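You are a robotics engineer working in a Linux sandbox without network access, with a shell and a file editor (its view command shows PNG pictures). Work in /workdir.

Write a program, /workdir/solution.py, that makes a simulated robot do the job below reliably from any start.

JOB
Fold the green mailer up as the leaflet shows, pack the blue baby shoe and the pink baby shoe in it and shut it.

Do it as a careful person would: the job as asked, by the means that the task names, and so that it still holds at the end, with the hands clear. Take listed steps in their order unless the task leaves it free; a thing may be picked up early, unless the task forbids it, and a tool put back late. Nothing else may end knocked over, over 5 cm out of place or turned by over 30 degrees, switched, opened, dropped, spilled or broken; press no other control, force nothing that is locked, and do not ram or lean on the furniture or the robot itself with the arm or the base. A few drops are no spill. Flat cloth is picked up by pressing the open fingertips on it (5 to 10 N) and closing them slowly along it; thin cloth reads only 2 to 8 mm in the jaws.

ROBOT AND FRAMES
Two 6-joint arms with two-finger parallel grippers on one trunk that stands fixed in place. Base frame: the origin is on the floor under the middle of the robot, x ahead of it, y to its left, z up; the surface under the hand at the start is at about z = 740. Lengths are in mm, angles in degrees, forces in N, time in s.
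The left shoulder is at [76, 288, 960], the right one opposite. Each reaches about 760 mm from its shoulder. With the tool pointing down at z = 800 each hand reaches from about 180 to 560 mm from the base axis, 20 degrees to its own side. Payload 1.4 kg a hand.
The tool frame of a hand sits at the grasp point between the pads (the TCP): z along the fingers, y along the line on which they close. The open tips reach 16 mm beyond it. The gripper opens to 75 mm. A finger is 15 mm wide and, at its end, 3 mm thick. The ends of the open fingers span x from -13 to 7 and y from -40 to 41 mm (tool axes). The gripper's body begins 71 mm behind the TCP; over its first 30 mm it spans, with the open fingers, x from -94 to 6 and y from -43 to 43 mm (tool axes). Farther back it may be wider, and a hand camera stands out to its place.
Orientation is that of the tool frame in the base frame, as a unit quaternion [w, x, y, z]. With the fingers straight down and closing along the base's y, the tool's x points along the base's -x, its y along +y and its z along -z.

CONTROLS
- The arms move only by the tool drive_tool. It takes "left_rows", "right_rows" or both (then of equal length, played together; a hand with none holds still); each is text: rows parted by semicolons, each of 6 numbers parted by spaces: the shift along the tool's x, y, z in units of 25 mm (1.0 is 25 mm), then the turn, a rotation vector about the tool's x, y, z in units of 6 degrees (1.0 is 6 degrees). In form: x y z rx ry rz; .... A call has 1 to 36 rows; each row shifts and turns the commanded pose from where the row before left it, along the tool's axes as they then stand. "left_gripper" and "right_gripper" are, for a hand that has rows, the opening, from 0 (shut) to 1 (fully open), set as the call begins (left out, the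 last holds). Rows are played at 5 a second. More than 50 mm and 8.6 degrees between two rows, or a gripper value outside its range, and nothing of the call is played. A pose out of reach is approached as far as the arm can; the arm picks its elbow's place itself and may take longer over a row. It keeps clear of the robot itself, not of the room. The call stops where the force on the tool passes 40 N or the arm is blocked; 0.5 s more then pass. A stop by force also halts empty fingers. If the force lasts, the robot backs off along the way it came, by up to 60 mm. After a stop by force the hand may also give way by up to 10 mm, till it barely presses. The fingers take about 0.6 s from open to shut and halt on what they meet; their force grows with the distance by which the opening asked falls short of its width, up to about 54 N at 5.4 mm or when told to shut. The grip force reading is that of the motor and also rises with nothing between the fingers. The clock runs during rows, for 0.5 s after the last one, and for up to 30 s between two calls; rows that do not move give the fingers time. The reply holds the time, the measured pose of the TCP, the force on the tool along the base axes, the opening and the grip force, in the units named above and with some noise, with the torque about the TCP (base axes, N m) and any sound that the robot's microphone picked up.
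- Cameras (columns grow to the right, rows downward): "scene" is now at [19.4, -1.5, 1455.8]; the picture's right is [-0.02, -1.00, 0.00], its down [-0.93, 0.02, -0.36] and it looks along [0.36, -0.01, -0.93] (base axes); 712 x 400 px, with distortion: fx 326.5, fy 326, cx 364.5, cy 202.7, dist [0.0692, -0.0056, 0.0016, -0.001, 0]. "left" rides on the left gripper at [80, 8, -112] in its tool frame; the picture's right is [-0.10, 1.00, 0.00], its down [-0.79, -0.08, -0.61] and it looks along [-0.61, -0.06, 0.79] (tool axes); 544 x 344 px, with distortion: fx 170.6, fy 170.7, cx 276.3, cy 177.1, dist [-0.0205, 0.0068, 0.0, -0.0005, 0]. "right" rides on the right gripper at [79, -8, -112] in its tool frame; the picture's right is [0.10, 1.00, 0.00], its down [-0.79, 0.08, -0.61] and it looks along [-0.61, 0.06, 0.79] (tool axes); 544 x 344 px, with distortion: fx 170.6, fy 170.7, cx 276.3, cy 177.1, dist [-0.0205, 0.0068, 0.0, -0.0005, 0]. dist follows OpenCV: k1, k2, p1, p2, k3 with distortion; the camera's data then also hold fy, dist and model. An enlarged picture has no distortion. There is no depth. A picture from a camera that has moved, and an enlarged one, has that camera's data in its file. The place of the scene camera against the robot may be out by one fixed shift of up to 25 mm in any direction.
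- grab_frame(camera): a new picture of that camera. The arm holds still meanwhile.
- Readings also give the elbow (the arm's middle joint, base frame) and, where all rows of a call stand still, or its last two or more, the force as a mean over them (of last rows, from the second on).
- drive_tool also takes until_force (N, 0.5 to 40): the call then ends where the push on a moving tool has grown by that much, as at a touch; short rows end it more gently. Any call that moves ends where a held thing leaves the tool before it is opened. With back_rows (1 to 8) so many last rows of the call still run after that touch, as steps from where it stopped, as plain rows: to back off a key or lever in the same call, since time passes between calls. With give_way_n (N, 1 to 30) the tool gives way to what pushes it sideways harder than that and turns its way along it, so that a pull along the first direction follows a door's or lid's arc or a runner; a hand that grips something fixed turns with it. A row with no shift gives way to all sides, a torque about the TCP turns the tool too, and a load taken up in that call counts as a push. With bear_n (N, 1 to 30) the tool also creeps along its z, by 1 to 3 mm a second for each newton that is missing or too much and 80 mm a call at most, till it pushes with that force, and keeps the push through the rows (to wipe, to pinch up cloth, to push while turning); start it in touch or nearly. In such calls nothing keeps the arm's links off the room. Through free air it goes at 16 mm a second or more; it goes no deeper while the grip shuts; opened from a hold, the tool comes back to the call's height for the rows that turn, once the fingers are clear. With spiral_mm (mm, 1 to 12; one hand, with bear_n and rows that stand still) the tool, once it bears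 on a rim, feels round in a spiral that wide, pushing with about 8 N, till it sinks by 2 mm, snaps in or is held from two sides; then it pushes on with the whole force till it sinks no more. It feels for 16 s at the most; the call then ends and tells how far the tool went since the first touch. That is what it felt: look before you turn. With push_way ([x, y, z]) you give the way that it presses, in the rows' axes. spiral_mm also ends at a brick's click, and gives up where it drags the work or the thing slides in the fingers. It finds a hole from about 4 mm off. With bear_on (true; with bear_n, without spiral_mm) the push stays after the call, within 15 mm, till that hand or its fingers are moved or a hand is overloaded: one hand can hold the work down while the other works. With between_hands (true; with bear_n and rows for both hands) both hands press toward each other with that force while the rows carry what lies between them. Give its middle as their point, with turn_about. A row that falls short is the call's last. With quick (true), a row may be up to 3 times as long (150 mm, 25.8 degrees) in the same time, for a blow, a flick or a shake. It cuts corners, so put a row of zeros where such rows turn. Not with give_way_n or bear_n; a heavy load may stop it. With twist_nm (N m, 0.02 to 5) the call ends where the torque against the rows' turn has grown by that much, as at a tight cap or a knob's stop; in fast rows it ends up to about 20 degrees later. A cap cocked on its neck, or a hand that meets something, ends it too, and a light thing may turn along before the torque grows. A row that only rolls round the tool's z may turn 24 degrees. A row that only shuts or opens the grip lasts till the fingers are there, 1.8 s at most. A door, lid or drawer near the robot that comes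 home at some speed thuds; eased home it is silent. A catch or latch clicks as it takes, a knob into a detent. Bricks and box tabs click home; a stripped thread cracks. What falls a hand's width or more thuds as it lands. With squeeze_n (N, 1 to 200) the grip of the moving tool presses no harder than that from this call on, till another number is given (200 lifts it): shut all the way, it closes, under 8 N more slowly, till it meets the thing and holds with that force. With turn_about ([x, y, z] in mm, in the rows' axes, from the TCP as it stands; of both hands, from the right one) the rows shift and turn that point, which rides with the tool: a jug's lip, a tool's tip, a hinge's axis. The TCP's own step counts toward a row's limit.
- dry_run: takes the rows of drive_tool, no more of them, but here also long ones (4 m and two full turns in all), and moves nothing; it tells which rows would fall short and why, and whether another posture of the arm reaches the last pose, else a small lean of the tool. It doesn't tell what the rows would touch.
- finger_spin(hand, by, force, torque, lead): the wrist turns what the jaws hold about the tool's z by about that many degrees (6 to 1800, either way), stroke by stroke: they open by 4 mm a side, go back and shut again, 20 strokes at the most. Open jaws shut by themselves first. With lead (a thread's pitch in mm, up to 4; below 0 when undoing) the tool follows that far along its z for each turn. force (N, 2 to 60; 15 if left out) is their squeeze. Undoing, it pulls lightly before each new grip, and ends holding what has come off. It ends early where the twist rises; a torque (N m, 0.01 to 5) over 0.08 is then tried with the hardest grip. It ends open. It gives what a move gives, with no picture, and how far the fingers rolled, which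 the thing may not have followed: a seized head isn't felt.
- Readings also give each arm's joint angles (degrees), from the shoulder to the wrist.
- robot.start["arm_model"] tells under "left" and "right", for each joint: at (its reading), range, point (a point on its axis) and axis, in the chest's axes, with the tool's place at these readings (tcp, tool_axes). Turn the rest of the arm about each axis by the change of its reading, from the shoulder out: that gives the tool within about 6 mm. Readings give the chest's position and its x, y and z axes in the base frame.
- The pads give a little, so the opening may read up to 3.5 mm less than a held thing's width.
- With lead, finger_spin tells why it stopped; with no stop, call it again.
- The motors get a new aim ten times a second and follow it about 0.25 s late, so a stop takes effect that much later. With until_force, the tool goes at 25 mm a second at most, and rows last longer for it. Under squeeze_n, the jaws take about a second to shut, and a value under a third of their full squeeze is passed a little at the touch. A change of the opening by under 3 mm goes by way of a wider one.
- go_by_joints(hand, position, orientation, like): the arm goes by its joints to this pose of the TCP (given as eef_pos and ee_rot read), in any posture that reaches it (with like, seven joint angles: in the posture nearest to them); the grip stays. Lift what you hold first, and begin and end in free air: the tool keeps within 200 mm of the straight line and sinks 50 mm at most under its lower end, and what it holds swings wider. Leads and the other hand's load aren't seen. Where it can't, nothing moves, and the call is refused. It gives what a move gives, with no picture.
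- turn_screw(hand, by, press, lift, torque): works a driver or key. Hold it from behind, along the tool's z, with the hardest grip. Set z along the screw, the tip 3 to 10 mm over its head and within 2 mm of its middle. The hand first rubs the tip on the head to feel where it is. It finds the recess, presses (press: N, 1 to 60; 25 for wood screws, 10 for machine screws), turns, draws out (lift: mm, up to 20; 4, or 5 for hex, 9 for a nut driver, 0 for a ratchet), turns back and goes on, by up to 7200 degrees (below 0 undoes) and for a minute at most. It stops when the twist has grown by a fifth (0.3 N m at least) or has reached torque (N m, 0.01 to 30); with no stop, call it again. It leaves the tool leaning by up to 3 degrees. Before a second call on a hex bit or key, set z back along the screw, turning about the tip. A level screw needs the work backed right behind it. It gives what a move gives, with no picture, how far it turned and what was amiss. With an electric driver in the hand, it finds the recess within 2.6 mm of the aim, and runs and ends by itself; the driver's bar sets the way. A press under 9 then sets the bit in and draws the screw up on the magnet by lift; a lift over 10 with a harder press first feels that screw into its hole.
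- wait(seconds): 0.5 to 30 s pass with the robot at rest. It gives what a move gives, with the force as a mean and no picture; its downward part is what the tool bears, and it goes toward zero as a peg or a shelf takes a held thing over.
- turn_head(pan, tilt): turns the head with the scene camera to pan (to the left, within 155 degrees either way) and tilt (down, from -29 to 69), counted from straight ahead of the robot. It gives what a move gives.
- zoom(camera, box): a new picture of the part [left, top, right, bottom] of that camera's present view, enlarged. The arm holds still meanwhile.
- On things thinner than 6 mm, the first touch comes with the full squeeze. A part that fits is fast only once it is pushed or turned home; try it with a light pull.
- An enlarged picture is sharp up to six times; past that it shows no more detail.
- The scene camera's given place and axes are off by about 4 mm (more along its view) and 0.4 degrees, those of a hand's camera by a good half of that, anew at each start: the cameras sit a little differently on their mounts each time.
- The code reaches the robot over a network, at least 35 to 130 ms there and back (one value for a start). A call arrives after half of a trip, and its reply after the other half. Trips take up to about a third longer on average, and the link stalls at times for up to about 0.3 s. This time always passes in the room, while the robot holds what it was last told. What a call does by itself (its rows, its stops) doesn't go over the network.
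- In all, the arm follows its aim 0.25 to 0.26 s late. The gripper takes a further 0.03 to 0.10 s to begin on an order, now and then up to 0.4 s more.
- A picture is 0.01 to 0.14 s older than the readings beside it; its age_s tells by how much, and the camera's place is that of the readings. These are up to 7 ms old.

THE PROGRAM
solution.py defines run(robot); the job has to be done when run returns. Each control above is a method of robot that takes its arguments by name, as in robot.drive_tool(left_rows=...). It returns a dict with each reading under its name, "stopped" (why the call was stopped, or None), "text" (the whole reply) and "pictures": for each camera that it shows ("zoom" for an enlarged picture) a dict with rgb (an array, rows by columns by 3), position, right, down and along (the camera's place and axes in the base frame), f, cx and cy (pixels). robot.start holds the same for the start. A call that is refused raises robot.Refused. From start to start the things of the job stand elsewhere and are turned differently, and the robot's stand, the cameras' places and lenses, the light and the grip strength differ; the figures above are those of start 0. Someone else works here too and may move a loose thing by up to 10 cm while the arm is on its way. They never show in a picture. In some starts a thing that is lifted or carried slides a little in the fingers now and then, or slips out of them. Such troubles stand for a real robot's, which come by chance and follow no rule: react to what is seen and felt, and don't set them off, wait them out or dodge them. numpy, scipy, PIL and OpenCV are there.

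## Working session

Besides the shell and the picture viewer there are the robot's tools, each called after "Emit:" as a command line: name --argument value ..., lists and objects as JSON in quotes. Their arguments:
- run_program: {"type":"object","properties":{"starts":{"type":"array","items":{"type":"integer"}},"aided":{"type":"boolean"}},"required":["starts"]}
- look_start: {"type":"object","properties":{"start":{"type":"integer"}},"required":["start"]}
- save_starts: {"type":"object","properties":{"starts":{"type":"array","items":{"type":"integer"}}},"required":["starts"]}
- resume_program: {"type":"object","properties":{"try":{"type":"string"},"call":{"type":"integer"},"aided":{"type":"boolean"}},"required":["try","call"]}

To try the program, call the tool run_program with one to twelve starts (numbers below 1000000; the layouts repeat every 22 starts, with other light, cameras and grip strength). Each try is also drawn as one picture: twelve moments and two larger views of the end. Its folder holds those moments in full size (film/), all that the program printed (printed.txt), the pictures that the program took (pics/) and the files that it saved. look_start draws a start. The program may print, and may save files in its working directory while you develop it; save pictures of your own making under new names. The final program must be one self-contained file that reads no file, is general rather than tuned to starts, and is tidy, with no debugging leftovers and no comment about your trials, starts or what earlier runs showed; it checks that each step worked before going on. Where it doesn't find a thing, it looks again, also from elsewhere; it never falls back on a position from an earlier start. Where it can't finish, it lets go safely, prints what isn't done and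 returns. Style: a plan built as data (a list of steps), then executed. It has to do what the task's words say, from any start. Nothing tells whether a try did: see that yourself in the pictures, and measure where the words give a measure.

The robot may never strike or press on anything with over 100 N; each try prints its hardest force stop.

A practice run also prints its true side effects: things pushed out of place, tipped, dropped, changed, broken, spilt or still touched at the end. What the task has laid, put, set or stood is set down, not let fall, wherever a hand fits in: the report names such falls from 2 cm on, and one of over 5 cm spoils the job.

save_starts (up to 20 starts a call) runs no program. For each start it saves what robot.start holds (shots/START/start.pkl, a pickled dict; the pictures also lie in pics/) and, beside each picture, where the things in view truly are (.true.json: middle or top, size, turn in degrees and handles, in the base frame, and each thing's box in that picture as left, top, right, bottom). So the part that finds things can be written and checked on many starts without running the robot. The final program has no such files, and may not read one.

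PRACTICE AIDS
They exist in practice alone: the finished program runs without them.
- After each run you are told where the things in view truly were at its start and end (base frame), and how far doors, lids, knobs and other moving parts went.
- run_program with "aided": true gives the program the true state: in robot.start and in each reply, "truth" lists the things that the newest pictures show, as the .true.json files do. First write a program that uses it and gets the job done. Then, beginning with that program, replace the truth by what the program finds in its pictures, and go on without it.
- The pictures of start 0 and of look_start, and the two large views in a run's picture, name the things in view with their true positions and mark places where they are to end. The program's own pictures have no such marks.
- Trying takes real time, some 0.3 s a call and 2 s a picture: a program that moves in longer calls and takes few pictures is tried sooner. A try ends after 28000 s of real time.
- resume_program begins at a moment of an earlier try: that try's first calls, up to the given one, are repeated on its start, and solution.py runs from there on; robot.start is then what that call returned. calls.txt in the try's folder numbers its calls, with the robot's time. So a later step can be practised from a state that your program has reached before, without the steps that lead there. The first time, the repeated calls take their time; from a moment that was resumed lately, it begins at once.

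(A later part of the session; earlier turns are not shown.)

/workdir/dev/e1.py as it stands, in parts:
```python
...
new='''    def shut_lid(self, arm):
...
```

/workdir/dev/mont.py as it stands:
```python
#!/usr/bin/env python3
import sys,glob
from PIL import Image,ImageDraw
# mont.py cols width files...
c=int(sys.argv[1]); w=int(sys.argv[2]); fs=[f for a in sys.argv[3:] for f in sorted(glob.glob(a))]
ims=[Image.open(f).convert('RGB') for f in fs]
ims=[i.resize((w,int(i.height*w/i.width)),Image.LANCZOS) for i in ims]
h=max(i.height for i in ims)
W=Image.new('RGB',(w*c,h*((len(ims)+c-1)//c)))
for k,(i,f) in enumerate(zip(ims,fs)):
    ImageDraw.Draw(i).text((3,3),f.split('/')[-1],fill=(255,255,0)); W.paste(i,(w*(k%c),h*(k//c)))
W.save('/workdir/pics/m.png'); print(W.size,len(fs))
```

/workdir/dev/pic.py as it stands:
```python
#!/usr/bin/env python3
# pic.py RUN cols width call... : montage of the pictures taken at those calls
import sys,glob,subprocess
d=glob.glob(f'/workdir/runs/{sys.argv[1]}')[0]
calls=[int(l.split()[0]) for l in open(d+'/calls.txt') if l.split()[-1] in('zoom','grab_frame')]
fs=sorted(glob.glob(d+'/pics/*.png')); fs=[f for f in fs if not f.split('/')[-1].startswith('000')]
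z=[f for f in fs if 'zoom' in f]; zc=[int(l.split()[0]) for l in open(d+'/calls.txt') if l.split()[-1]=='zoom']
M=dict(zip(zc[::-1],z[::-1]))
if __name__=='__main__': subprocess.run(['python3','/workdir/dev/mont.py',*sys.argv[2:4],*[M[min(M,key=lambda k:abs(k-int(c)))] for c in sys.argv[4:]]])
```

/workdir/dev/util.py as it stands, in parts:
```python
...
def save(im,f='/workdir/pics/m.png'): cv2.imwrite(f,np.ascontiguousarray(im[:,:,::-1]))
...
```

View /workdir/pics/m142.png

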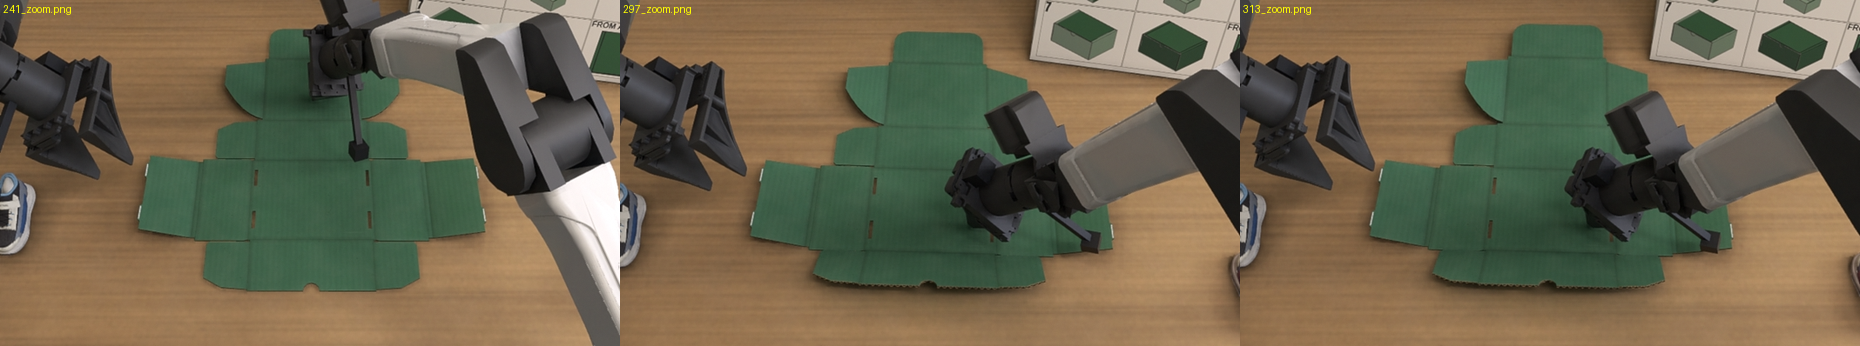

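View /workdir/pics/m135.png

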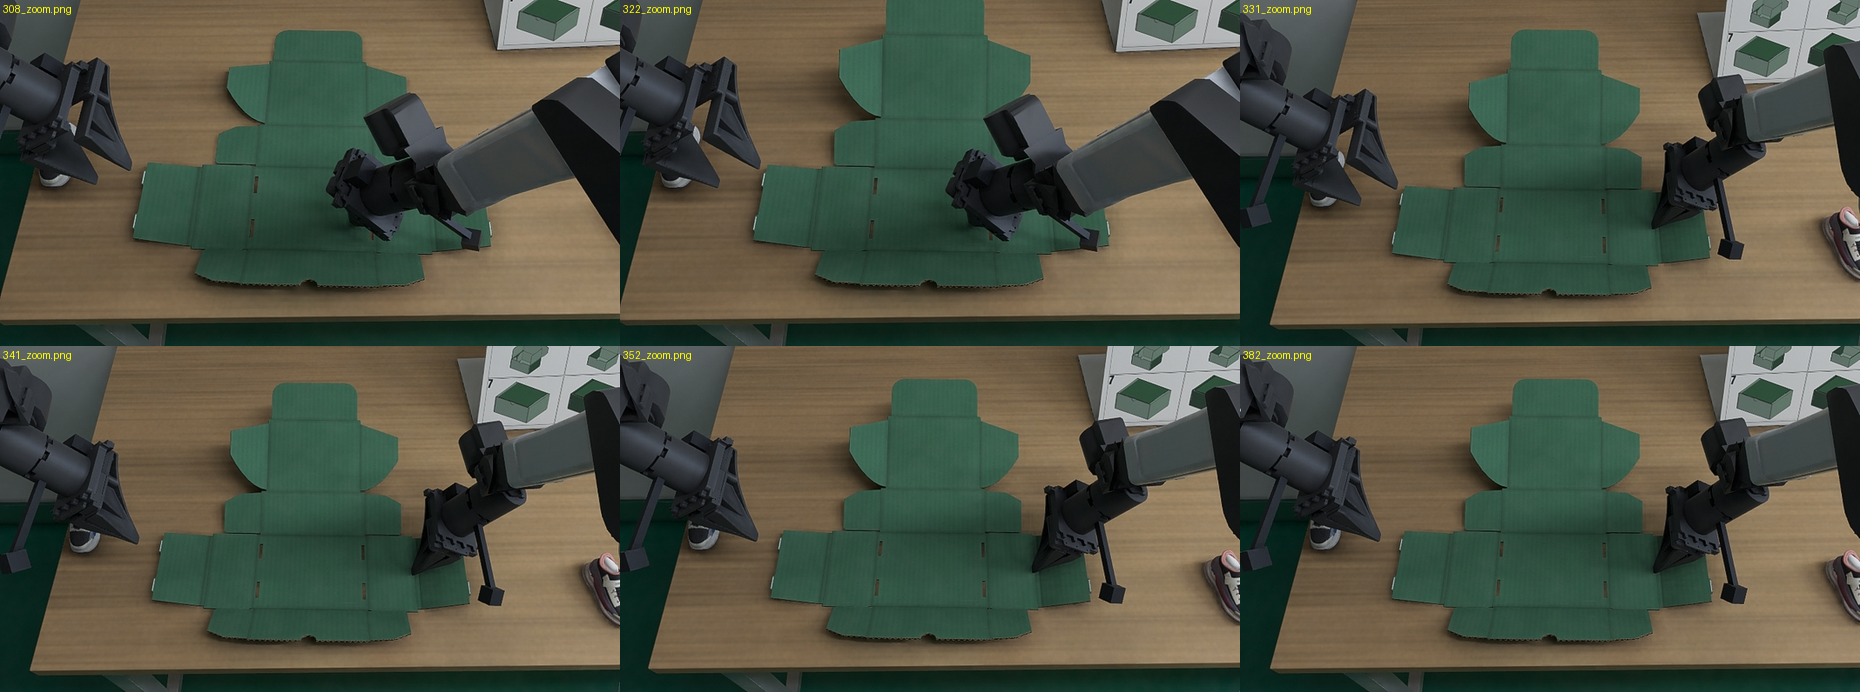

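```bash
cd /workdir/dev; ls ../runs/097_start1{35,42,39}/film | tr '\n' ' '; sed -n 268,300p ../runs/097_start135/calls.txt | tr '\n' ';'; sed -n 258,290p ../runs/097_start142/calls.txt | tr '\n' ';'; python3 mont.py 3 620 $(ls ../runs/097_start135/film/* | sed -n 9,11p) $(ls ../runs/097_start142/film/* | sed -n 9,11p); cp ../pics/m.png ../pics/mf.png; echo; awk '$NF=="zoom"||$NF=="grab_frame"{printf "%s%s ",$1,substr($NF,1,1)}' ../runs/097_start139/calls.txt | tail -c 200; sed -n 503,635p p6.py
```

```text
../runs/097_start135/film: 00_0s.png 01_31s.png 02_49s.png 03_74s.png 04_107s.png 05_155s.png 06_197s.png 07_273s.png 08_381s.png 09_499s.png 10_557s.png 11_654s.png  ../runs/097_start139/film: 00_0s.png 01_42s.png 02_83s.png 03_143s.png 04_225s.png 05_348s.png 06_489s.png 07_646s.png 08_801s.png 09_936s.png 10_1130s.png 11_1358s.png  ../runs/097_start142/film: 00_0s.png 01_17s.png 02_49s.png 03_70s.png 04_92s.png 05_135s.png 06_172s.png 07_243s.png 08_301s.png 09_373s.png 10_521s.png 11_574s.png 268 415.8 s drive_tool;269 415.8 s zoom;270 418.0 s drive_tool;271 420.5 s drive_tool;272 421.7 s drive_tool;273 423.1 s drive_tool;274 424.4 s drive_tool;275 425.8 s drive_tool;276 427.2 s drive_tool;277 429.6 s drive_tool;278 436.6 s drive_tool;279 440.1 s drive_tool;280 442.3 s drive_tool;281 443.1 s go_by_joints;282 443.1 s zoom;283 448.1 s drive_tool;284 451.9 s drive_tool;285 452.7 s go_by_joints;286 454.4 s drive_tool;287 456.2 s drive_tool;288 457.8 s drive_tool;289 459.3 s drive_tool;290 459.3 s zoom;291 462.6 s drive_tool;292 470.4 s drive_tool;293 472.7 s drive_tool;294 483.2 s wait;295 488.2 s drive_tool;296 489.5 s drive_tool;297 491.4 s drive_tool;298 492.2 s go_by_joints;299 492.2 s zoom;300 499.2 s drive_tool;258 404.3 s zoom;259 406.6 s drive_tool;260 409.2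 s drive_tool;261 410.5 s drive_tool;262 411.5 s drive_tool;263 412.5 s drive_tool;264 413.9 s drive_tool;265 415.3 s drive_tool;266 416.7 s drive_tool;267 418.1 s drive_tool;268 420.4 s drive_tool;269 427.4 s drive_tool;270 431.1 s drive_tool;271 433.3 s drive_tool;272 434.1 s go_by_joints;273 434.2 s zoom;274 439.6 s drive_tool;275 442.3 s drive_tool;276 443.5 s drive_tool;277 444.5 s drive_tool;278 445.5 s drive_tool;279 446.9 s drive_tool;280 448.4 s drive_tool;281 449.8 s drive_tool;282 451.2 s drive_tool;283 453.4 s drive_tool;284 460.5 s drive_tool;285 464.1 s drive_tool;286 466.3 s drive_tool;287 467.1 s go_by_joints;288 467.2 s zoom;289 472.5 s drive_tool;290 475.1 s drive_tool;(1860, 774) 6

383z 420z 431z 437z 466z 474z 478g 479z 480z 484z 492z 501z 502z 511z 520z 528z 537z 544z 552z 556z 560g 561z 562z 563z 564z 568z 576z 584z 585z 595z 603z 615z 623z 632z 649z 654z 663z 688z 690z 691z 
    def nearer_arm(self, shoe):
        return self.hands.left if shoe.at[1] > self.mailer.y else self.hands.right

    def seek_shoe(self, colour):
        """Looks for a shoe with the scene camera, then with each hand's camera over its half of the table."""
        self.park()
        shoe = self.eyes.find_shoes(self.eyes.overview()).get(colour)
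        for arm, y in product(self.hands.both, (400, 250)):
            if shoe is None:
                self.hands.follow({arm: [arm.aim, Way(vec(330, -y * arm.side, TABLE_Z + 230), tool(0, 0, 180))]}, rest=2)
                shoe = self.shoe_under(arm, colour)
                self.park(arm)
        if shoe is None:
            raise Failed(f"the {colour} shoe is not in view")
        self.shoes[colour] = shoe

    def shoe_under(self, arm, colour, *guesses):
        picture = self.eyes.hand_view(arm)
        found = (fit_shoe(picture, spot) for spot in (*guesses, *shoe_spots(picture)))
        return next((shoe for shoe in found if shoe and shoe.colour == colour), None)

    def grasp(self, arm, shoe, leans=(0, 10, 18, 26)):
        """The tool axes for a grip across a shoe, as upright as the arm's reach allows."""
        outward = unit((shoe.at - arm.true_chain.points[0]) * [1, 1, 0])
        for lean in leans:
            options = [turn(np.cross(outward, Z), lean) @ grip_axes(-Z, way * turn(Z, shoe.heading) @ U) for way in (1, -1)]
            margins = [min(arm.margin(shoe.at + 12 * outward + height * Z, axes) for height in (10, 110)) for axes in options]
            if max(margins) > 5:
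                return options[np.argmax(margins)]
        return None

    def pick_up(self, arm, colour):
        hands, shoe = self.hands, self.shoes[colour]
        self.park(arm)
        for _ in range(4):
            axes = self.grasp(arm, shoe)
            if axes is None:
                raise Failed(f"the {colour} shoe is out of reach")
            hands.follow({arm: [arm.aim, Way(shoe.at + 110 * Z, axes)]}, {arm: FULL_OPENING}, rest=2)
            guess, shoe = shoe, self.shoe_under(arm, colour, shoe.at)
            if shoe is None:
                self.seek_shoe(colour)
                raise Failed(f"the {colour} shoe was not where it had been")
            self.shoes[colour] = shoe
            if np.linalg.norm(shoe.at - guess.at) < 12 and abs(sin(shoe.heading - guess.heading)) < 0.12:
                break
        for height, pace in ((70, 20), (SHOE_GRIP_HEIGHT, 8)):
            hands.follow({arm: [arm.aim, Way(shoe.at + height * Z, axes)]}, pace=pace, rest=1)
            if arm.force[2] > 12:
                raise Failed(f"the fingers came down on the {colour} shoe")
            hands.settle(arm, within=1.5, tries=2)
        hands.grip(arm, 0, 8, newtons=20)
        if arm.opening < 20:
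            raise Failed(f"the fingers shut beside the {colour} shoe")
        arm.load = colour
        hands.follow({arm: [arm.aim, arm.aim._replace(at=arm.aim.at + 15 * Z)]}, pace=8)
        return shoe

    def set_down(self, arm, floor):
        """Lowers the shoe until the floor bears it, and opens the jaws a little."""
        hands = self.hands
        for height in (8, 4, 1, -2, -5, -8):
            hands.follow({arm: [arm.aim, Way(vec(*arm.aim.at[:2], floor + SHOE_GRIP_HEIGHT + height), arm.aim.axes)]},
                         pace=6, rest=1)
            if arm.force[2] > 4:
                break
        arm.load = None
        hands.grip(arm, min(arm.opening + 9, FULL_OPENING))
        hands.follow({arm: [arm.aim, Way(arm.aim.at - 95 * arm.aim.axes[:, 2], arm.aim.axes)]}, pace=12)

    def loose_besides(self, shoe):
        return [other for colour, other in self.shoes.items() if colour not in (shoe.colour, *self.packed)]

    def parking(self, arm, shoe):
        return self.room.free_spot(self.room.needed(self.route), shoe, self.loose_besides(shoe), arm.true_chain.points[0])

    def headroom(self, shoe, path):
        """How far a carried shoe has to rise to pass over any other that lies near its path (base frame)."""
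        lane = along_outline(np.array(path)[:, :2])
        return 55 * Z * any(cdist(lane, [other.at[:2]]).min() < 125 for other in self.loose_besides(shoe))

    def carry(self, arm, shoe, spot):
        """Carries a shoe to a spot on the table and sets it down there, pointing ahead or back."""
        start, axes, _ = arm.aim
        at, rise = vec(*spot[:2], start[2]), self.headroom(shoe, [start, spot])
        swing = max((wrap(heading - shoe.heading) for heading in (0, 180)),
                    key=lambda swing: min(arm.margin(at, turn(Z, swing) @ axes), 20) - abs(swing) / 10)
        self.hands.follow({arm: [arm.aim, Way(start + rise, axes), Way(at + rise, turn(Z, swing) @ axes)]}, pace=15)
        self.set_down(arm, TABLE_Z)
        self.shoes[shoe.colour] = shoe._replace(at=spot, heading=shoe.heading + swing)
        self.park(arm)

    def bring_beside(self, arm, shoe):
        """Carries a shoe round the wing to beside the box and turns it there."""
        hands, at = self.hands, self.hands.aimed(arm)
        path = np.array([at, vec(max(at[0], 270), min(at[1], 120), at[2]), vec(270, -10, at[2])])
        path += self.headroom(shoe, [hands.to_base(arm, point, None).at for point in path])
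        hands.travel(arm, path[0], Way(path[1], tool(0, 0, -70)), Way(path[2], tool(0, 0, 0)), pace=15)

    def filling(self):
        """The share of the box's inside in which the scene camera sees shoes."""
        picture = self.eyes.mailer_view(self.mailer)
        inside = self.mailer.origin + np.mgrid[-70:71:5, -50:56:5, 38:39].reshape(3, -1).T @ self.mailer.axes.T
        return is_shoe(picture.sample(picture.tint, picture.project(inside))).mean()

    def pack(self, _, colour):
        self.park()
        if self.filling() < self.filled + 0.08:
            self.seek_shoe(colour)
            self.put_in(self.nearer_arm(self.shoes[colour]), colour)
        filling = self.filling()
        if filling < self.filled + 0.08:
            raise Failed(f"the {colour} shoe does not show in the box")
        self.packed.add(colour)
        self.filled = filling

    def put_in(self, arm, colour):
        hands, (above, slot) = self.hands, SLOTS[len(self.packed)]
        shoe = self.pick_up(arm, colour)
        if arm.aim.axes[:, 2] @ Z > -0.999:
            self.carry(arm, shoe, self.parking(arm, shoe)[0])
            raise FellShort("it lay too far off to be taken straight from above")
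        self.bring_beside(arm, shoe)
        hands.renew(arm)
        self.look()
        hands.move(arm, *[Way(vec(u, -25, above.at[2]), above.axes) for u in (240, 100)], above, pace=15, rest=1)
        hands.settle(arm, within=1.5, tries=2)
        hands.move(arm, slot, pace=8, rest=1)
        self.set_down(arm, TABLE_Z + CARD)
        hands.move(arm, Way(vec(100, -25, 120), above.axes), vec(220, -20, 130))
        self.look()
```

View /workdir/pics/mf.png

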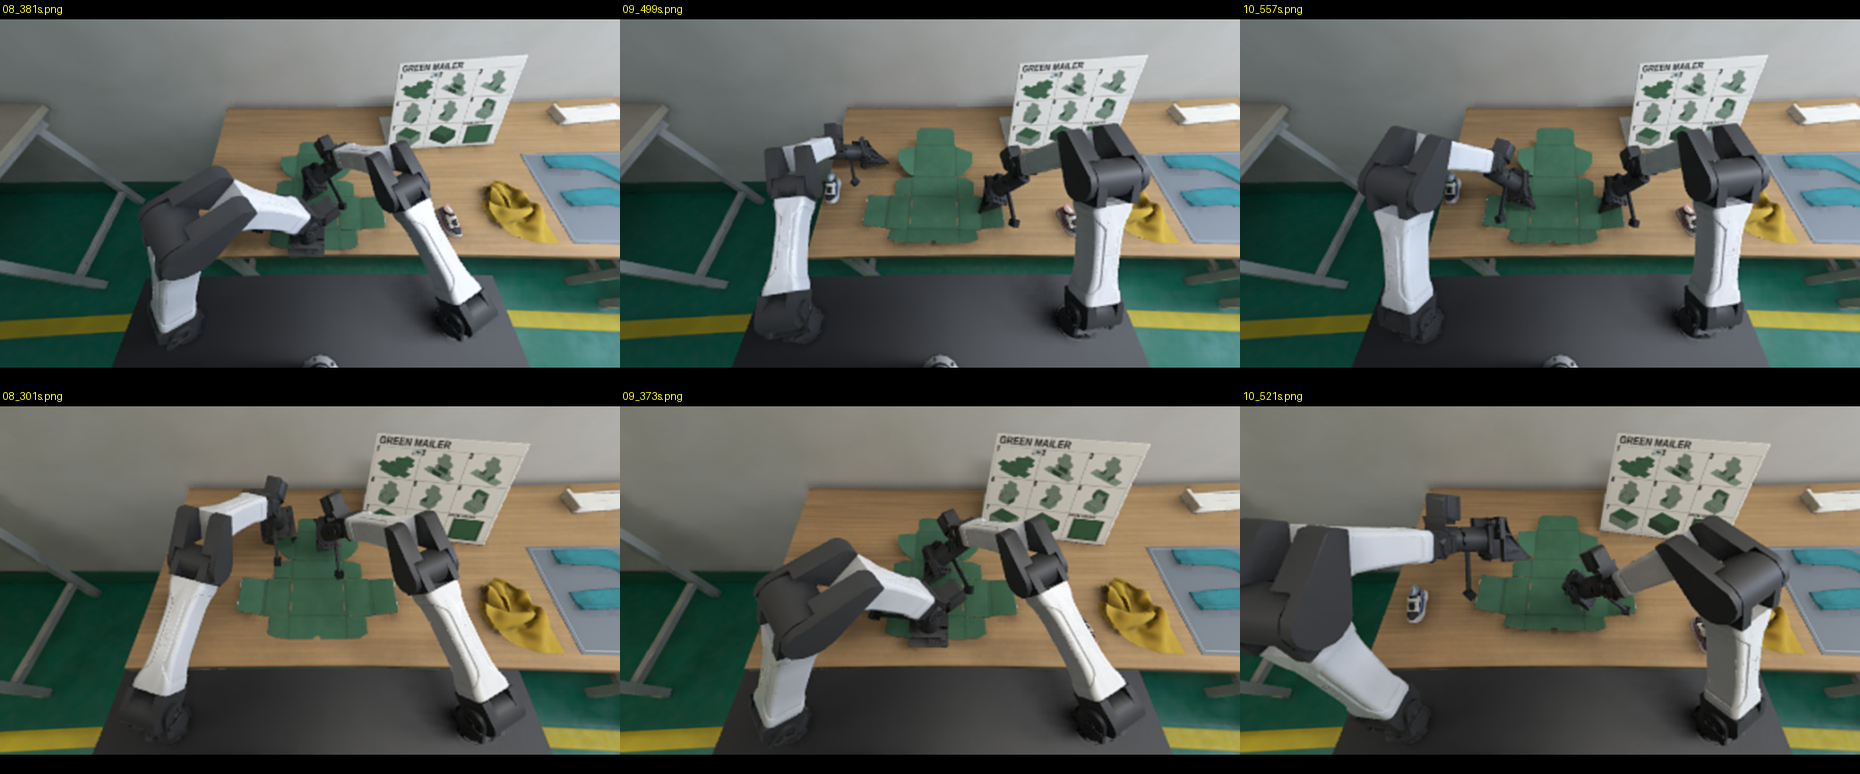

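```bash
cd /workdir/dev; for r in ../runs/096_* ../runs/095_start95; do echo $(basename $r) $(grep "lift_back" $r/trace.txt | awk -F'|' '{print $2}' | sed -E 's/ w.*//; s/ l //; s/\.[0-9]?//g' | tr -s ' ' | sed -n '4,9p' | tr '\n' ';'); done | cut -c1-260;  grep "lift_back\|fold_back" ../runs/096_start112/trace.txt | cut -d'|' -f1,2 | tr -s ' '; for r in ../runs/096_*; do grep "  errors" $r/log.txt | tail -1| tr -s ' ' | cut -c1-200; done; ./pic.py 097_start139 3 620 492 502 520 544 552 564; cp ../pics/m.png ../pics/m139.png;  ./pic.py 097_start139 3 620 576 585 595 654 663 691
```

```text
096_start111 [152 210 6] e[0 -1 -0] F[0 -3 2];[152 210 2] e[0 -0 -0] F[-0 -4 1];[152 210 -1] e[0 -0 0] F[-0 -3 2];[152 210 -5] e[-0 -0 3] F[1 -7 5];[114 210 3] e[1 -0 -3] F[4 2 1];[108 51 145] e[4 3 -5] F[-0 3 -1];
096_start112 [152 210 6] e[-0 -0 0] F[0 -5 1];[152 210 2] e[0 -0 0] F[0 -5 1];[152 210 -1] e[0 -0 0] F[-0 -4 2];[152 210 -5] e[-0 -0 3] F[0 -5 5];[114 210 4] e[2 -1 -3] F[1 4 -1];[108 51 145] e[3 2 -4] F[-0 3 -1];
096_start113 [152 210 6] e[-0 0 1] F[0 -0 0];[152 210 2] e[-0 0 -0] F[-0 -1 1];[152 210 -1] e[-1 -0 1] F[0 -4 3];[152 210 -5] e[-1 -0 4] F[3 -6 6];[114 210 4] e[1 0 -3] F[1 4 -0];[108 51 145] e[4 3 -4] F[0 4 -1];
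096_start114 [152 210 6] e[-1 -0 -0] F[-1 -6 1];[152 210 2] e[-1 0 -0 ] F[0 -1 1];[152 210 -1] e[-2 -0 0] F[0 -2 0];[152 210 -5] e[-2 -0 3] F[0 -5 6];[114 210 4] e[-1 -1 -3] F[0 3 0];[108 51 145] e[2 4 -4] F[2 4 -1];
096_start116 [152 210 6] e[-0 -0 1] F[0 0 1];[152 210 2] e[0 -1 0] F[-0 -2 2 ];[152 210 -1] e[-0 -1 2] F[1 -0 4];[114 210 6] e[1 -0 -3] F[2 4 0];[108 51 145] e[3 2 -4] F[1 5 -0];[162 137 136] e[0 3 -3] F[-0 3 -0];
096_start118 [152 210 6] e[-0 0 1] F[0 -2 1];[152 210 2] e[-0 1 0] F[-0 -4 1];[152 210 -1] e[-0 0 0] F[0 -5 3];[152 210 -5] e[-0 0 3] F[1 -3 4 ];[114 210 3] e[0 1 -3] F[1 2 -0];[108 51 145] e[2 6 -3] F[1 4 -1 ];
096_start123 [152 210 6] e[0 0 0] F[-0 -2 1];[152 210 2] e[0 0 0] F[0 -2 0];[152 210 -1] e[-0 -0 1] F[-0 -4 2];[152 210 -5] e[-0 0 4] F[2 -6 6];[114 210 4] e[1 0 -3] F[1 4 -1];[108 51 145] e[2 3 -4] F[1 4 -0];
096_start124 [152 210 6] e[-0 -1 -0] F[0 -3 1];[152 210 2] e[-0 -1 0] F[0 -0 0];[152 210 -1] e[-0 -1 -0] F[-0 -4 2];[152 210 -5] e[-0 -1 3] F[0 -3 4];[114 210 3] e[1 -1 -3] F[1 3 -0];[108 51 145] e[3 2 -5] F[1 4 -1];
096_start125 [152 210 6] e[0 1 -0] F[-0 -5 2 ];[152 210 2] e[0 0 0] F[-0 -4 2];[152 210 -1] e[0 1 0] F[0 -2 1];[152 210 -5] e[-0 1 2] F[2 -6 6];[114 210 3] e[0 0 -3] F[-0 1 -1];[108 51 145] e[3 4 -6] F[1 3 -0];
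096_start127 [152 210 6] e[-0 -0 -0] F[-0 -4 2];[152 210 2] e[-0 0 0] F[0 0 1];[152 210 -1] e[-0 0 1] F[1 -6 4];[114 210 5] e[0 -0 -3] F[1 4 -1];[108 51 145] e[3 3 -5] F[0 3 -1];[162 137 136] e[1 7 -4] F[0 3 -1];
096_start129 [152 210 6] e[0 -0 1] F[0 -1 1];[152 210 2] e[-0 -1 0] F[0 -0 0];[152 210 -1] e[-0 -1 2] F[1 -1 1];[152 210 -5] e[-0 -1 5] F[2 -2 4];[114 210 5] e[3 -1 -3] F[2 3 -0];[108 51 145] e[3 3 -4] F[0 3 -1];
096_start131 [152 210 6] e[-0 -1 -0] F[-0 -5 2 ];[152 210 2] e[-0 -1 0] F[-0 -4 0];[152 210 -1] e[0 -0 1] F[-0 -6 4 ];[114 210 5] e[2 -1 -3] F[0 4 -1];[108 51 145] e[3 3 -3] F[1 3 -1];[162 137 136] e[2 4 -4] F[0 3 -0];
095_start95 [152 210 6] e[-0 1 0] F[-0 -4 1];[152 210 2] e[0 0 0] F[-0 -3 2];[152 210 -1] e[0 1 0] F[-0 -4 1];[152 210 -5] e[0 1 3] F[-0 -4 5];[114 210 0] e[6 2 -1] F[-0 -0 0];[170 150 120] e[3 -5 -3] F[0 0 1];
269 428.0 lift_back | l [170. 150. 120.] e[1. -0.7 -0.2] F[-0.7 -2. 0.9] w75 q[-4 44 85 16 36 44] 
270 430.6 lift_back | l [155. 210. 25.] e[-0.1 -2.3 2. ] F[0. -4.8 1.3] w75 q[-2 68 63 13 36 47] 
271 431.8 lift_back>touch | l [152. 210. 12.6] e[-1. -1.5 2.6] F[0. -5.1 1.4] w75 q[-1 70 62 12 36 47] 
273 434.1 lift_back>touch | l [152. 210. 6.6] e[-0.1 -0.5 0.1] F[0.1 -5. 1.1] w75 q[-1 72 61 11 36 47] 
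274 435.5 lift_back>touch | l [152. 210. 2.6] e[0.7 -0.1 0.1] F[0.2 -5.3 1.9] w75 q[-1 72 60 11 36 47] 
275 436.9 lift_back>touch | l [152. 210. -1.4] e[0.3 -0.2 0.3] F[-0.7 -4.4 2.9] w75 q[-1 73 60 11 36 47] 
276 438.2 lift_back>touch | l [152. 210. -5.4] e[-0.9 -0.8 3.9] F[0.5 -5.3 5.7] w75 q[-1 73 60 10 35 48] 
277 440.4 lift_back | l [114. 210. 4.] e[2.1 -1.2 -3.8] F[1.6 4.7 -1.3] w74 q[3 72 63 5 38 52] 
278 447.4 lift_back | l [108. 51. 145.4] e[3.4 2.6 -4.6] F[-0.2 3.8 -1.5] w75 q[10 15 124 -5 45 12] 
279 451.0 lift_back | l [162.6 137.9 136.1] e[0.5 5.4 -3.5] F[0.5 2.9 -1.4] w75 q[-1 37 92 13 37 26] 
292 473.9 fold_back | l [170. 205.5 35.5] e[3.5 -3.6 -4.6] F[-1.6 -4.5 2. ] w0 q[-6 79 49 27 26 32] 
293 481.8 fold_back>bend | l [55. -2.5 31.5] e[-1.7 11.7 73.3] F[0.6 -2.5 1.7] w0 q[15 36 96 36 49 23] 
294 484.2 fold_back>bend | l [55. -2.5 31.5] e[-9.8 15.1 12.9] F[1.6 3.1 10.3] w0 q[18 43 99 24 53 25] 
295 494.7 fold_back>bend | l [55. -2.5 31.5] e[-9.8 12.5 10.3] F[-0.7 1.9 5.1] w0 q[18 43 99 24 53 25] 
296 499.7 fold_back>bend | l [100. 95.9 142.6] e[0.4 -2.4 -2.6] F[0.1 0.2 0.1] w0 q[2 49 82 31 23 24] 
297 500.9 fold_back | l [165. 95.9 142.6] e[-2.3 0.6 1.4] F[0.2 3.2 -0.7] w0 q[-5 40 89 33 35 26] 
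 errors [-0.9 -0.2 1.1 -1.9 -2.3 1.3 11. -9.5 -2. 0.5 -0.2 -3.2 -6.8 -3. 3. -4.1 0.1 -0.4 -0.1] misfit [0.8 0.9 0.9 0.8 0.9 0.6 1.1 0.8 0.7]
 errors [ 0.7 -0.2 1.2 -4.3 1.4 -0.6 -5.5 -4.4 1.6 0.2 -0.1 -1.2 -2.6 -0.1 0.9 -1.8 0.1 0.1 -0. ] misfit [0.9 0.8 0.9 0.9 0.7 0.8 0.9 0.8 0.8]
 errors [ 0.5 -0.4 1.5 -2.6 1.7 0.3 3.6 -14.5 0.5 0.1 0.1 -4.5 -4.8 1. 0.5 -6.8 0.1 -0.1 -0. ] misfit [0.9 1.2 1.1 0.9 0.7 0.7 1.3 1. 0.7]
 errors [-0.4 -0.1 1. -0.5 -1.7 6.1 13.1 -5. 0.2 0.4 -0. -5.3 -4.6 3. -1.5 -9.4 0.3 -0.1 -0. ] misfit [0.7 1. 0.8 0.8 0.6 0.6 1.2 1.4 1.2]
 errors [ 0.8 -0.3 1.8 -0.2 2.4 -0.7 16.5 0.1 1.3 0.3 -0.2 -5.4 -5.8 4.2 0. -9.5 0. -0.2 0. ] misfit [0.8 0.9 0.8 1. 0.8 0.7 1.2 0.9 0.8]
 errors [-0.9 -0.3 1. -1.5 -2. 2.1 -5.7 -0.2 -2.5 0.4 -0.1 -2.3 -5.7 1.4 1.7 -8. 0.1 -0.2 -0. ] misfit [0.8 1.1 1. 0.6 0.8 0.8 0.9 1.1 0.8]
 errors [ 0.6 -0.4 1.7 1.4 0.7 -1.3 27.9 -9.3 -1.4 0.5 -0.1 -3.7 -4.7 0.6 1.9 -4. 0.2 -0.6 -0. ] misfit [0.9 0.8 0.9 0.9 1. 0.7 1.1 1.5 1.1]
 errors [ 0.3 -0.5 1.4 -5.8 0.8 2.6 -15.8 -5.4 1.4 0.4 0.2 -4.6 -6. -3. 1.8 -2.3 -0.2 -0. -0.1] misfit [1. 1.2 1. 0.9 0.9 0.7 1.2 0.9 0.6]
 errors [-0.6 -0.6 0.9 -3.5 -0.4 0.3 -3.1 -2.5 -2.3 0.2 0.3 -3.4 -6.1 -2.7 -1.5 -5.1 0.1 0.1 0. ] misfit [0.8 1. 0.9 0.9 0.9 0.7 1.3 1.1 0.7]
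 errors [-0.4 -0.2 1.2 0.7 -1.4 -1.3 19.1 -1.2 -2.5 0.4 -0.4 -4.5 -5.3 -2.1 -0.3 -2.6 0. -0.2 0. ] misfit [0.8 0.9 0.9 1. 0.9 0.8 1.4 1.2 1. ]
 errors [-0.4 0.1 1.3 -0.7 -2. 4.9 10.8 14. -0.5 0.3 -0.5 -4.7 -5.8 -0.4 0.6 -5.1 0. -0.2 -0.1] misfit [0.6 0.5 0.8 0.8 0.7 0.7 1.2 0.9 0.7]
 errors [-0.1 -0.1 2. -1.8 0.5 -2.1 8. -3.4 1.7 0.3 -0.3 -5.1 -6.5 2.4 -0.3 -8.2 0.1 -0.2 0. ] misfit [0.8 0.8 0.7 1.1 0.9 0.6 1.1 1.2 0.6]
(1860, 692) 6
(1860, 692) 6
```

View /workdir/pics/m139.png

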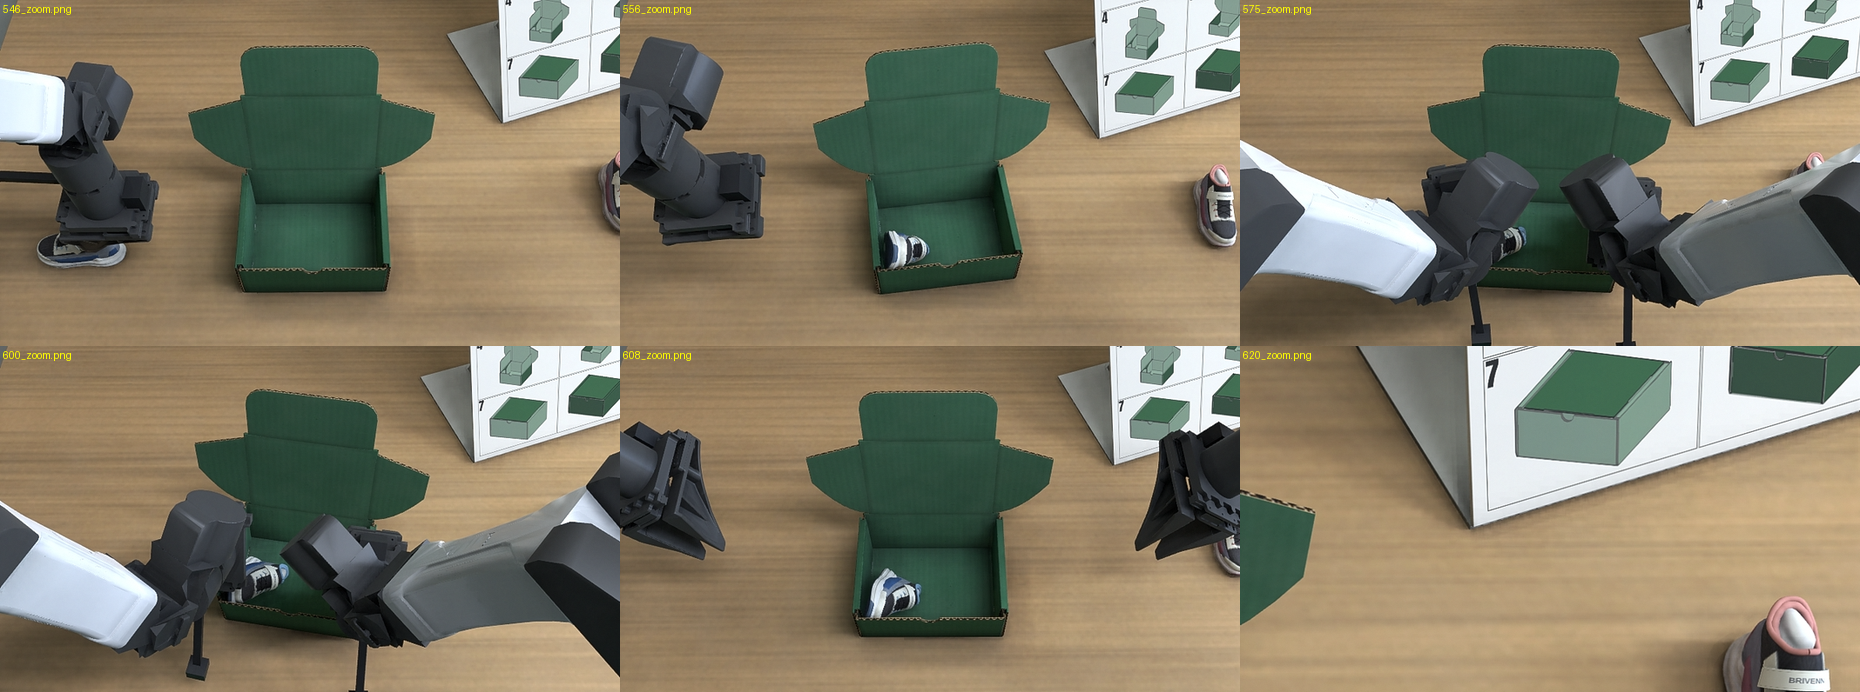

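View /workdir/pics/m.png

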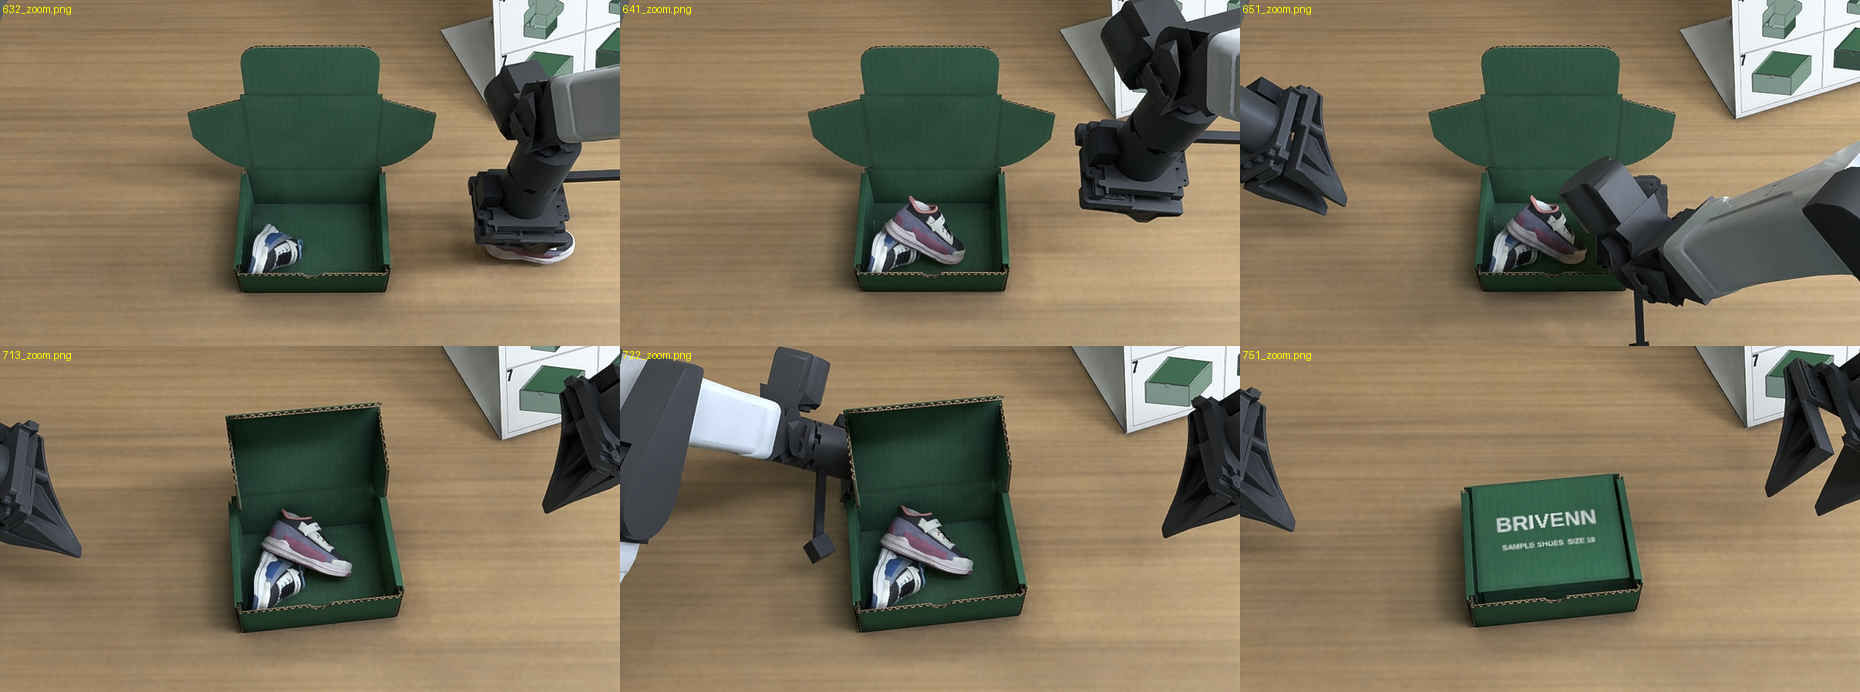

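```bash
cd /workdir/dev; sed -n 480,502p ../runs/097_start139/calls.txt | tr '\n' ';'; echo; grep "put_in\|set_down\|pick_up\|bring_beside" ../runs/096_start112/trace.txt | cut -d'|' -f1,2 | sed 's/ q\[.*//' | tr -s ' ' | tail -36 | head -18; python3 - <<'E'
import sys; sys.argv=['x','097_start139']
from pic import M
from PIL import Image
W=Image.new('RGB',(1800,700))
for k,(c,box) in enumerate(((484,None),(492,(0,.35,.4,1)),(501,(.25,.35,.75,1)))):
    i=Image.open(M[c]); print(i.size)
    if box: i=i.crop([int(b*s) for b,s in zip(box,i.size*2)])
    i=i.resize((600,int(600*i.height/i.width))); W.paste(i,(600*k,0))
W.crop((0,0,1800,560)).save('/workdir/pics/m.png')
E
cat p4.py | sed -n 1,75p
```

```text
480 936.0 s zoom;481 937.1 s drive_tool;482 937.9 s go_by_joints;483 940.0 s drive_tool;484 940.0 s zoom;485 941.5 s drive_tool;486 943.7 s drive_tool;487 944.7 s drive_tool;488 950.0 s drive_tool;489 951.0 s drive_tool;490 955.0 s drive_tool;491 955.8 s go_by_joints;492 955.9 s zoom;493 961.5 s drive_tool;494 962.6 s drive_tool;495 964.2 s drive_tool;496 967.0 s drive_tool;497 969.0 s drive_tool;498 970.6 s drive_tool;499 972.8 s drive_tool;500 975.2 s drive_tool;501 975.2 s zoom;502 975.5 s zoom;
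500 966.1 put_in>pick_up | l [450. 6.2 33. ] e[1.7 1.1 -6. ] F[-0.7 -0.2 -2. ] w35
501 970.3 put_in>bring_beside | l [270. -10. 33.] e[-1. -3.7 -1.6] F[0.2 3.5 -1.2] w35
502 971.1 pack>put_in | l [270. -10. 33.] e[-1.1 -2.6 -1.7] F[-0.3 2.6 -2. ] w35
504 976.8 pack>put_in | l [0. 5. 110.] e[-1.9 -0.4 -0. ] F[2.2 -3. -1.1] w35
505 977.8 put_in>settle | l [0. 5. 110.] e[-0.2 0.4 -0.3] F[-0.7 1.1 0.1] w35
506 980.6 pack>put_in | l [-0. 22. 38.] e[3.1 -1.2 2.1] F[1.6 -2.2 -0.1] w35
507 981.8 put_in>set_down | l [-0. 22. 28.6] e[3.1 -0.9 2.5] F[-0. -0.4 0.8] w35
508 982.7 put_in>set_down | l [-0. 22. 24.6] e[2.8 -0.5 1.6] F[0.2 -0.5 1. ] w35
509 983.7 put_in>set_down | l [-0. 22. 21.6] e[3.1 -0.4 2.2] F[-0.4 -1. 2.7] w35
510 984.7 put_in>set_down | l [-0. 22. 18.6] e[2.3 0. 2.7] F[-0.1 -1.9 2.6] w35
511 985.6 put_in>set_down | l [-0. 22. 15.6] e[1.3 0.5 3.4] F[0.1 -0.4 3.4] w35
512 986.6 put_in>set_down | l [-0. 22. 12.6] e[1.4 1. 5.5] F[0.5 -2.9 7.8] w36
513 988.4 set_down>grip | l [-0. 22. 12.6] e[1.8 1. 2.6] F[0. 0.2 1.1] w45
514 990.5 put_in>set_down | l [12.9 2.2 104.6] e[1.5 3.6 -2.1] F[-0.3 0.2 -1.4] w45
515 992.9 pack>put_in | l [220. -20. 130.] e[4. 2.5 -0.1] F[-1.3 2.3 -0.1] w45
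528 1002.5 pick_up>park | l [429.7 -143.7 210. ] e[-0.7 1.4 -0.6] F[0.7 -0.4 -0.7] w45
529 1003.2 pick_up>park | l [429.7 -143.7 210. ] e[-0.7 1.4 -0.6] F[-0.3 0.2 -1. ] w45
530 1006.1 put_in>pick_up | l [429.7 -143.7 210. ] e[-0.7 1.3 -0.5] F[0.6 0.2 0.1] w45
(544, 346)
(712, 398)
(712, 398)


# ---------------------------------------------------------------- shoes

Shoe = namedtuple("Shoe", "colour at heading")


def shoe_ring(middle, length, width, height):
    around = np.arange(0, 360, 20)
    return np.column_stack([middle + length * cos(around), width * np.cbrt(sin(around)) * np.abs(sin(around)) ** 0.4,
                            np.full(len(around), height)])


# Points on a shoe, the toe toward +x: the sole's foot and rim, the collar, the instep and the toe cap.
SHOE_HULL = np.vstack([shoe_ring(*ring) for ring in (
    (0, 54, 22, 3), (0, 55, 22, 14), (-33, 20, 14, 52), (0, 15, 14, 47), (32, 16, 14, 28))])


def is_shoe(tint):
    return (tint[..., 1] < -0.17) & (tint[..., 0] < 0.45)


def redness(tint):
    return tint[..., 1] - tint[..., 0]


def shoe_outline(picture, x, y, heading):
    """Evenly spaced pixels round a shoe's silhouette, and the step of a mm outward at each."""
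    at = vec(x, y, TABLE_Z)
    hull = cv2.convexHull(picture.project(SHOE_HULL @ turn(Z, heading).T + at).astype(np.float32))[:, 0]
    hull = np.vstack([hull, hull[:1]])
    run = np.r_[0, np.cumsum(np.linalg.norm(np.diff(hull, axis=0), axis=1))]
    pixels = np.column_stack([np.interp(np.arange(64) / 64 * run[-1], run, column) for column in hull.T])
    out = (np.roll(pixels, -1, 0) - np.roll(pixels, 1, 0))[:, ::-1] * [1, -1]
    scale = picture.focal[0] / max((at - picture.eye) @ picture.axes[:, 2], 100)
    return pixels, out * scale / (np.linalg.norm(out, axis=1)[:, None] + 1e-9)


def fit_shoe(picture, near):
    """The shoe whose silhouette fits the picture best near a point, if any fits."""
    field = cv2.GaussianBlur(is_shoe(picture.tint).astype(np.float32), (0, 0), 1)
    gaps = vec(-14, -7, -2.5, 2.5, 7, 14)

    def misfit(pose):
        pixels, out = shoe_outline(picture, *pose)
        return 2 * (picture.sample(field, pixels[:, None] + out[:, None] * gaps[:, None]) * np.sign(gaps)).mean()

    def refine(start):
        return minimize(misfit, start, method="Nelder-Mead",
                        options=dict(initial_simplex=start + 8 * np.eye(4, 3), xatol=0.3, fatol=1e-3))

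    starts = sorted((vec(near[0] + dx, near[1] + dy, heading) for dx in (-16, 0, 16) for dy in (-16, 0, 16)
                     for heading in range(0, 360, 20)), key=misfit)[:2]
    best = min((refine(start + flip * Z) for start in starts for flip in (0, 180)), key=lambda found: found.fun)
    inside = cv2.fillConvexPoly(np.zeros_like(field), shoe_outline(picture, *best.x)[0].astype(np.int32), 1) * field
    if best.fun > -0.55 or inside.max() < 0.9:
        return None
    bluest, reddest = np.percentile(redness(picture.tint[inside > 0.5]), (5, 95))
    if reddest - bluest < 0.22:
        return None
    return Shoe("pink" if reddest + bluest > -0.88 else "blue", vec(*best.x[:2], TABLE_Z), best.x[2])


def shoe_spots(picture):
    """The places where the picture shows a motley patch of a shoe's size amid the table, the likeliest first."""
    top = TopView(picture)
    radius = np.hypot(*np.mgrid[-24:25, -24:25]) * top.CELL
    disc, ring = radius < 26, (radius > 72) & (radius < 96)
    patch = is_shoe(top.tint) & top.seen
    share, mean, square = (top.overlap(patch * redness(top.tint) ** power, disc / disc.sum()) + 1e-3 for power in range(3))
    motley = np.clip((square / share - (mean / share) ** 2) / 0.08 ** 2, 0, 1)
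    scores = ndimage.gaussian_filter(share * motley * top.overlap(top.table | top.card, ring / ring.sum()), 3)
    peaks = (scores == ndimage.maximum_filter(scores, 21)) & (scores > 0.15)
    spots = top.POINTS[peaks][np.argsort(-scores[peaks])[:4]]
    return spots + (picture.eye - spots) * [1, 1, 0] * 25 / (picture.eye[2] - TABLE_Z)
```

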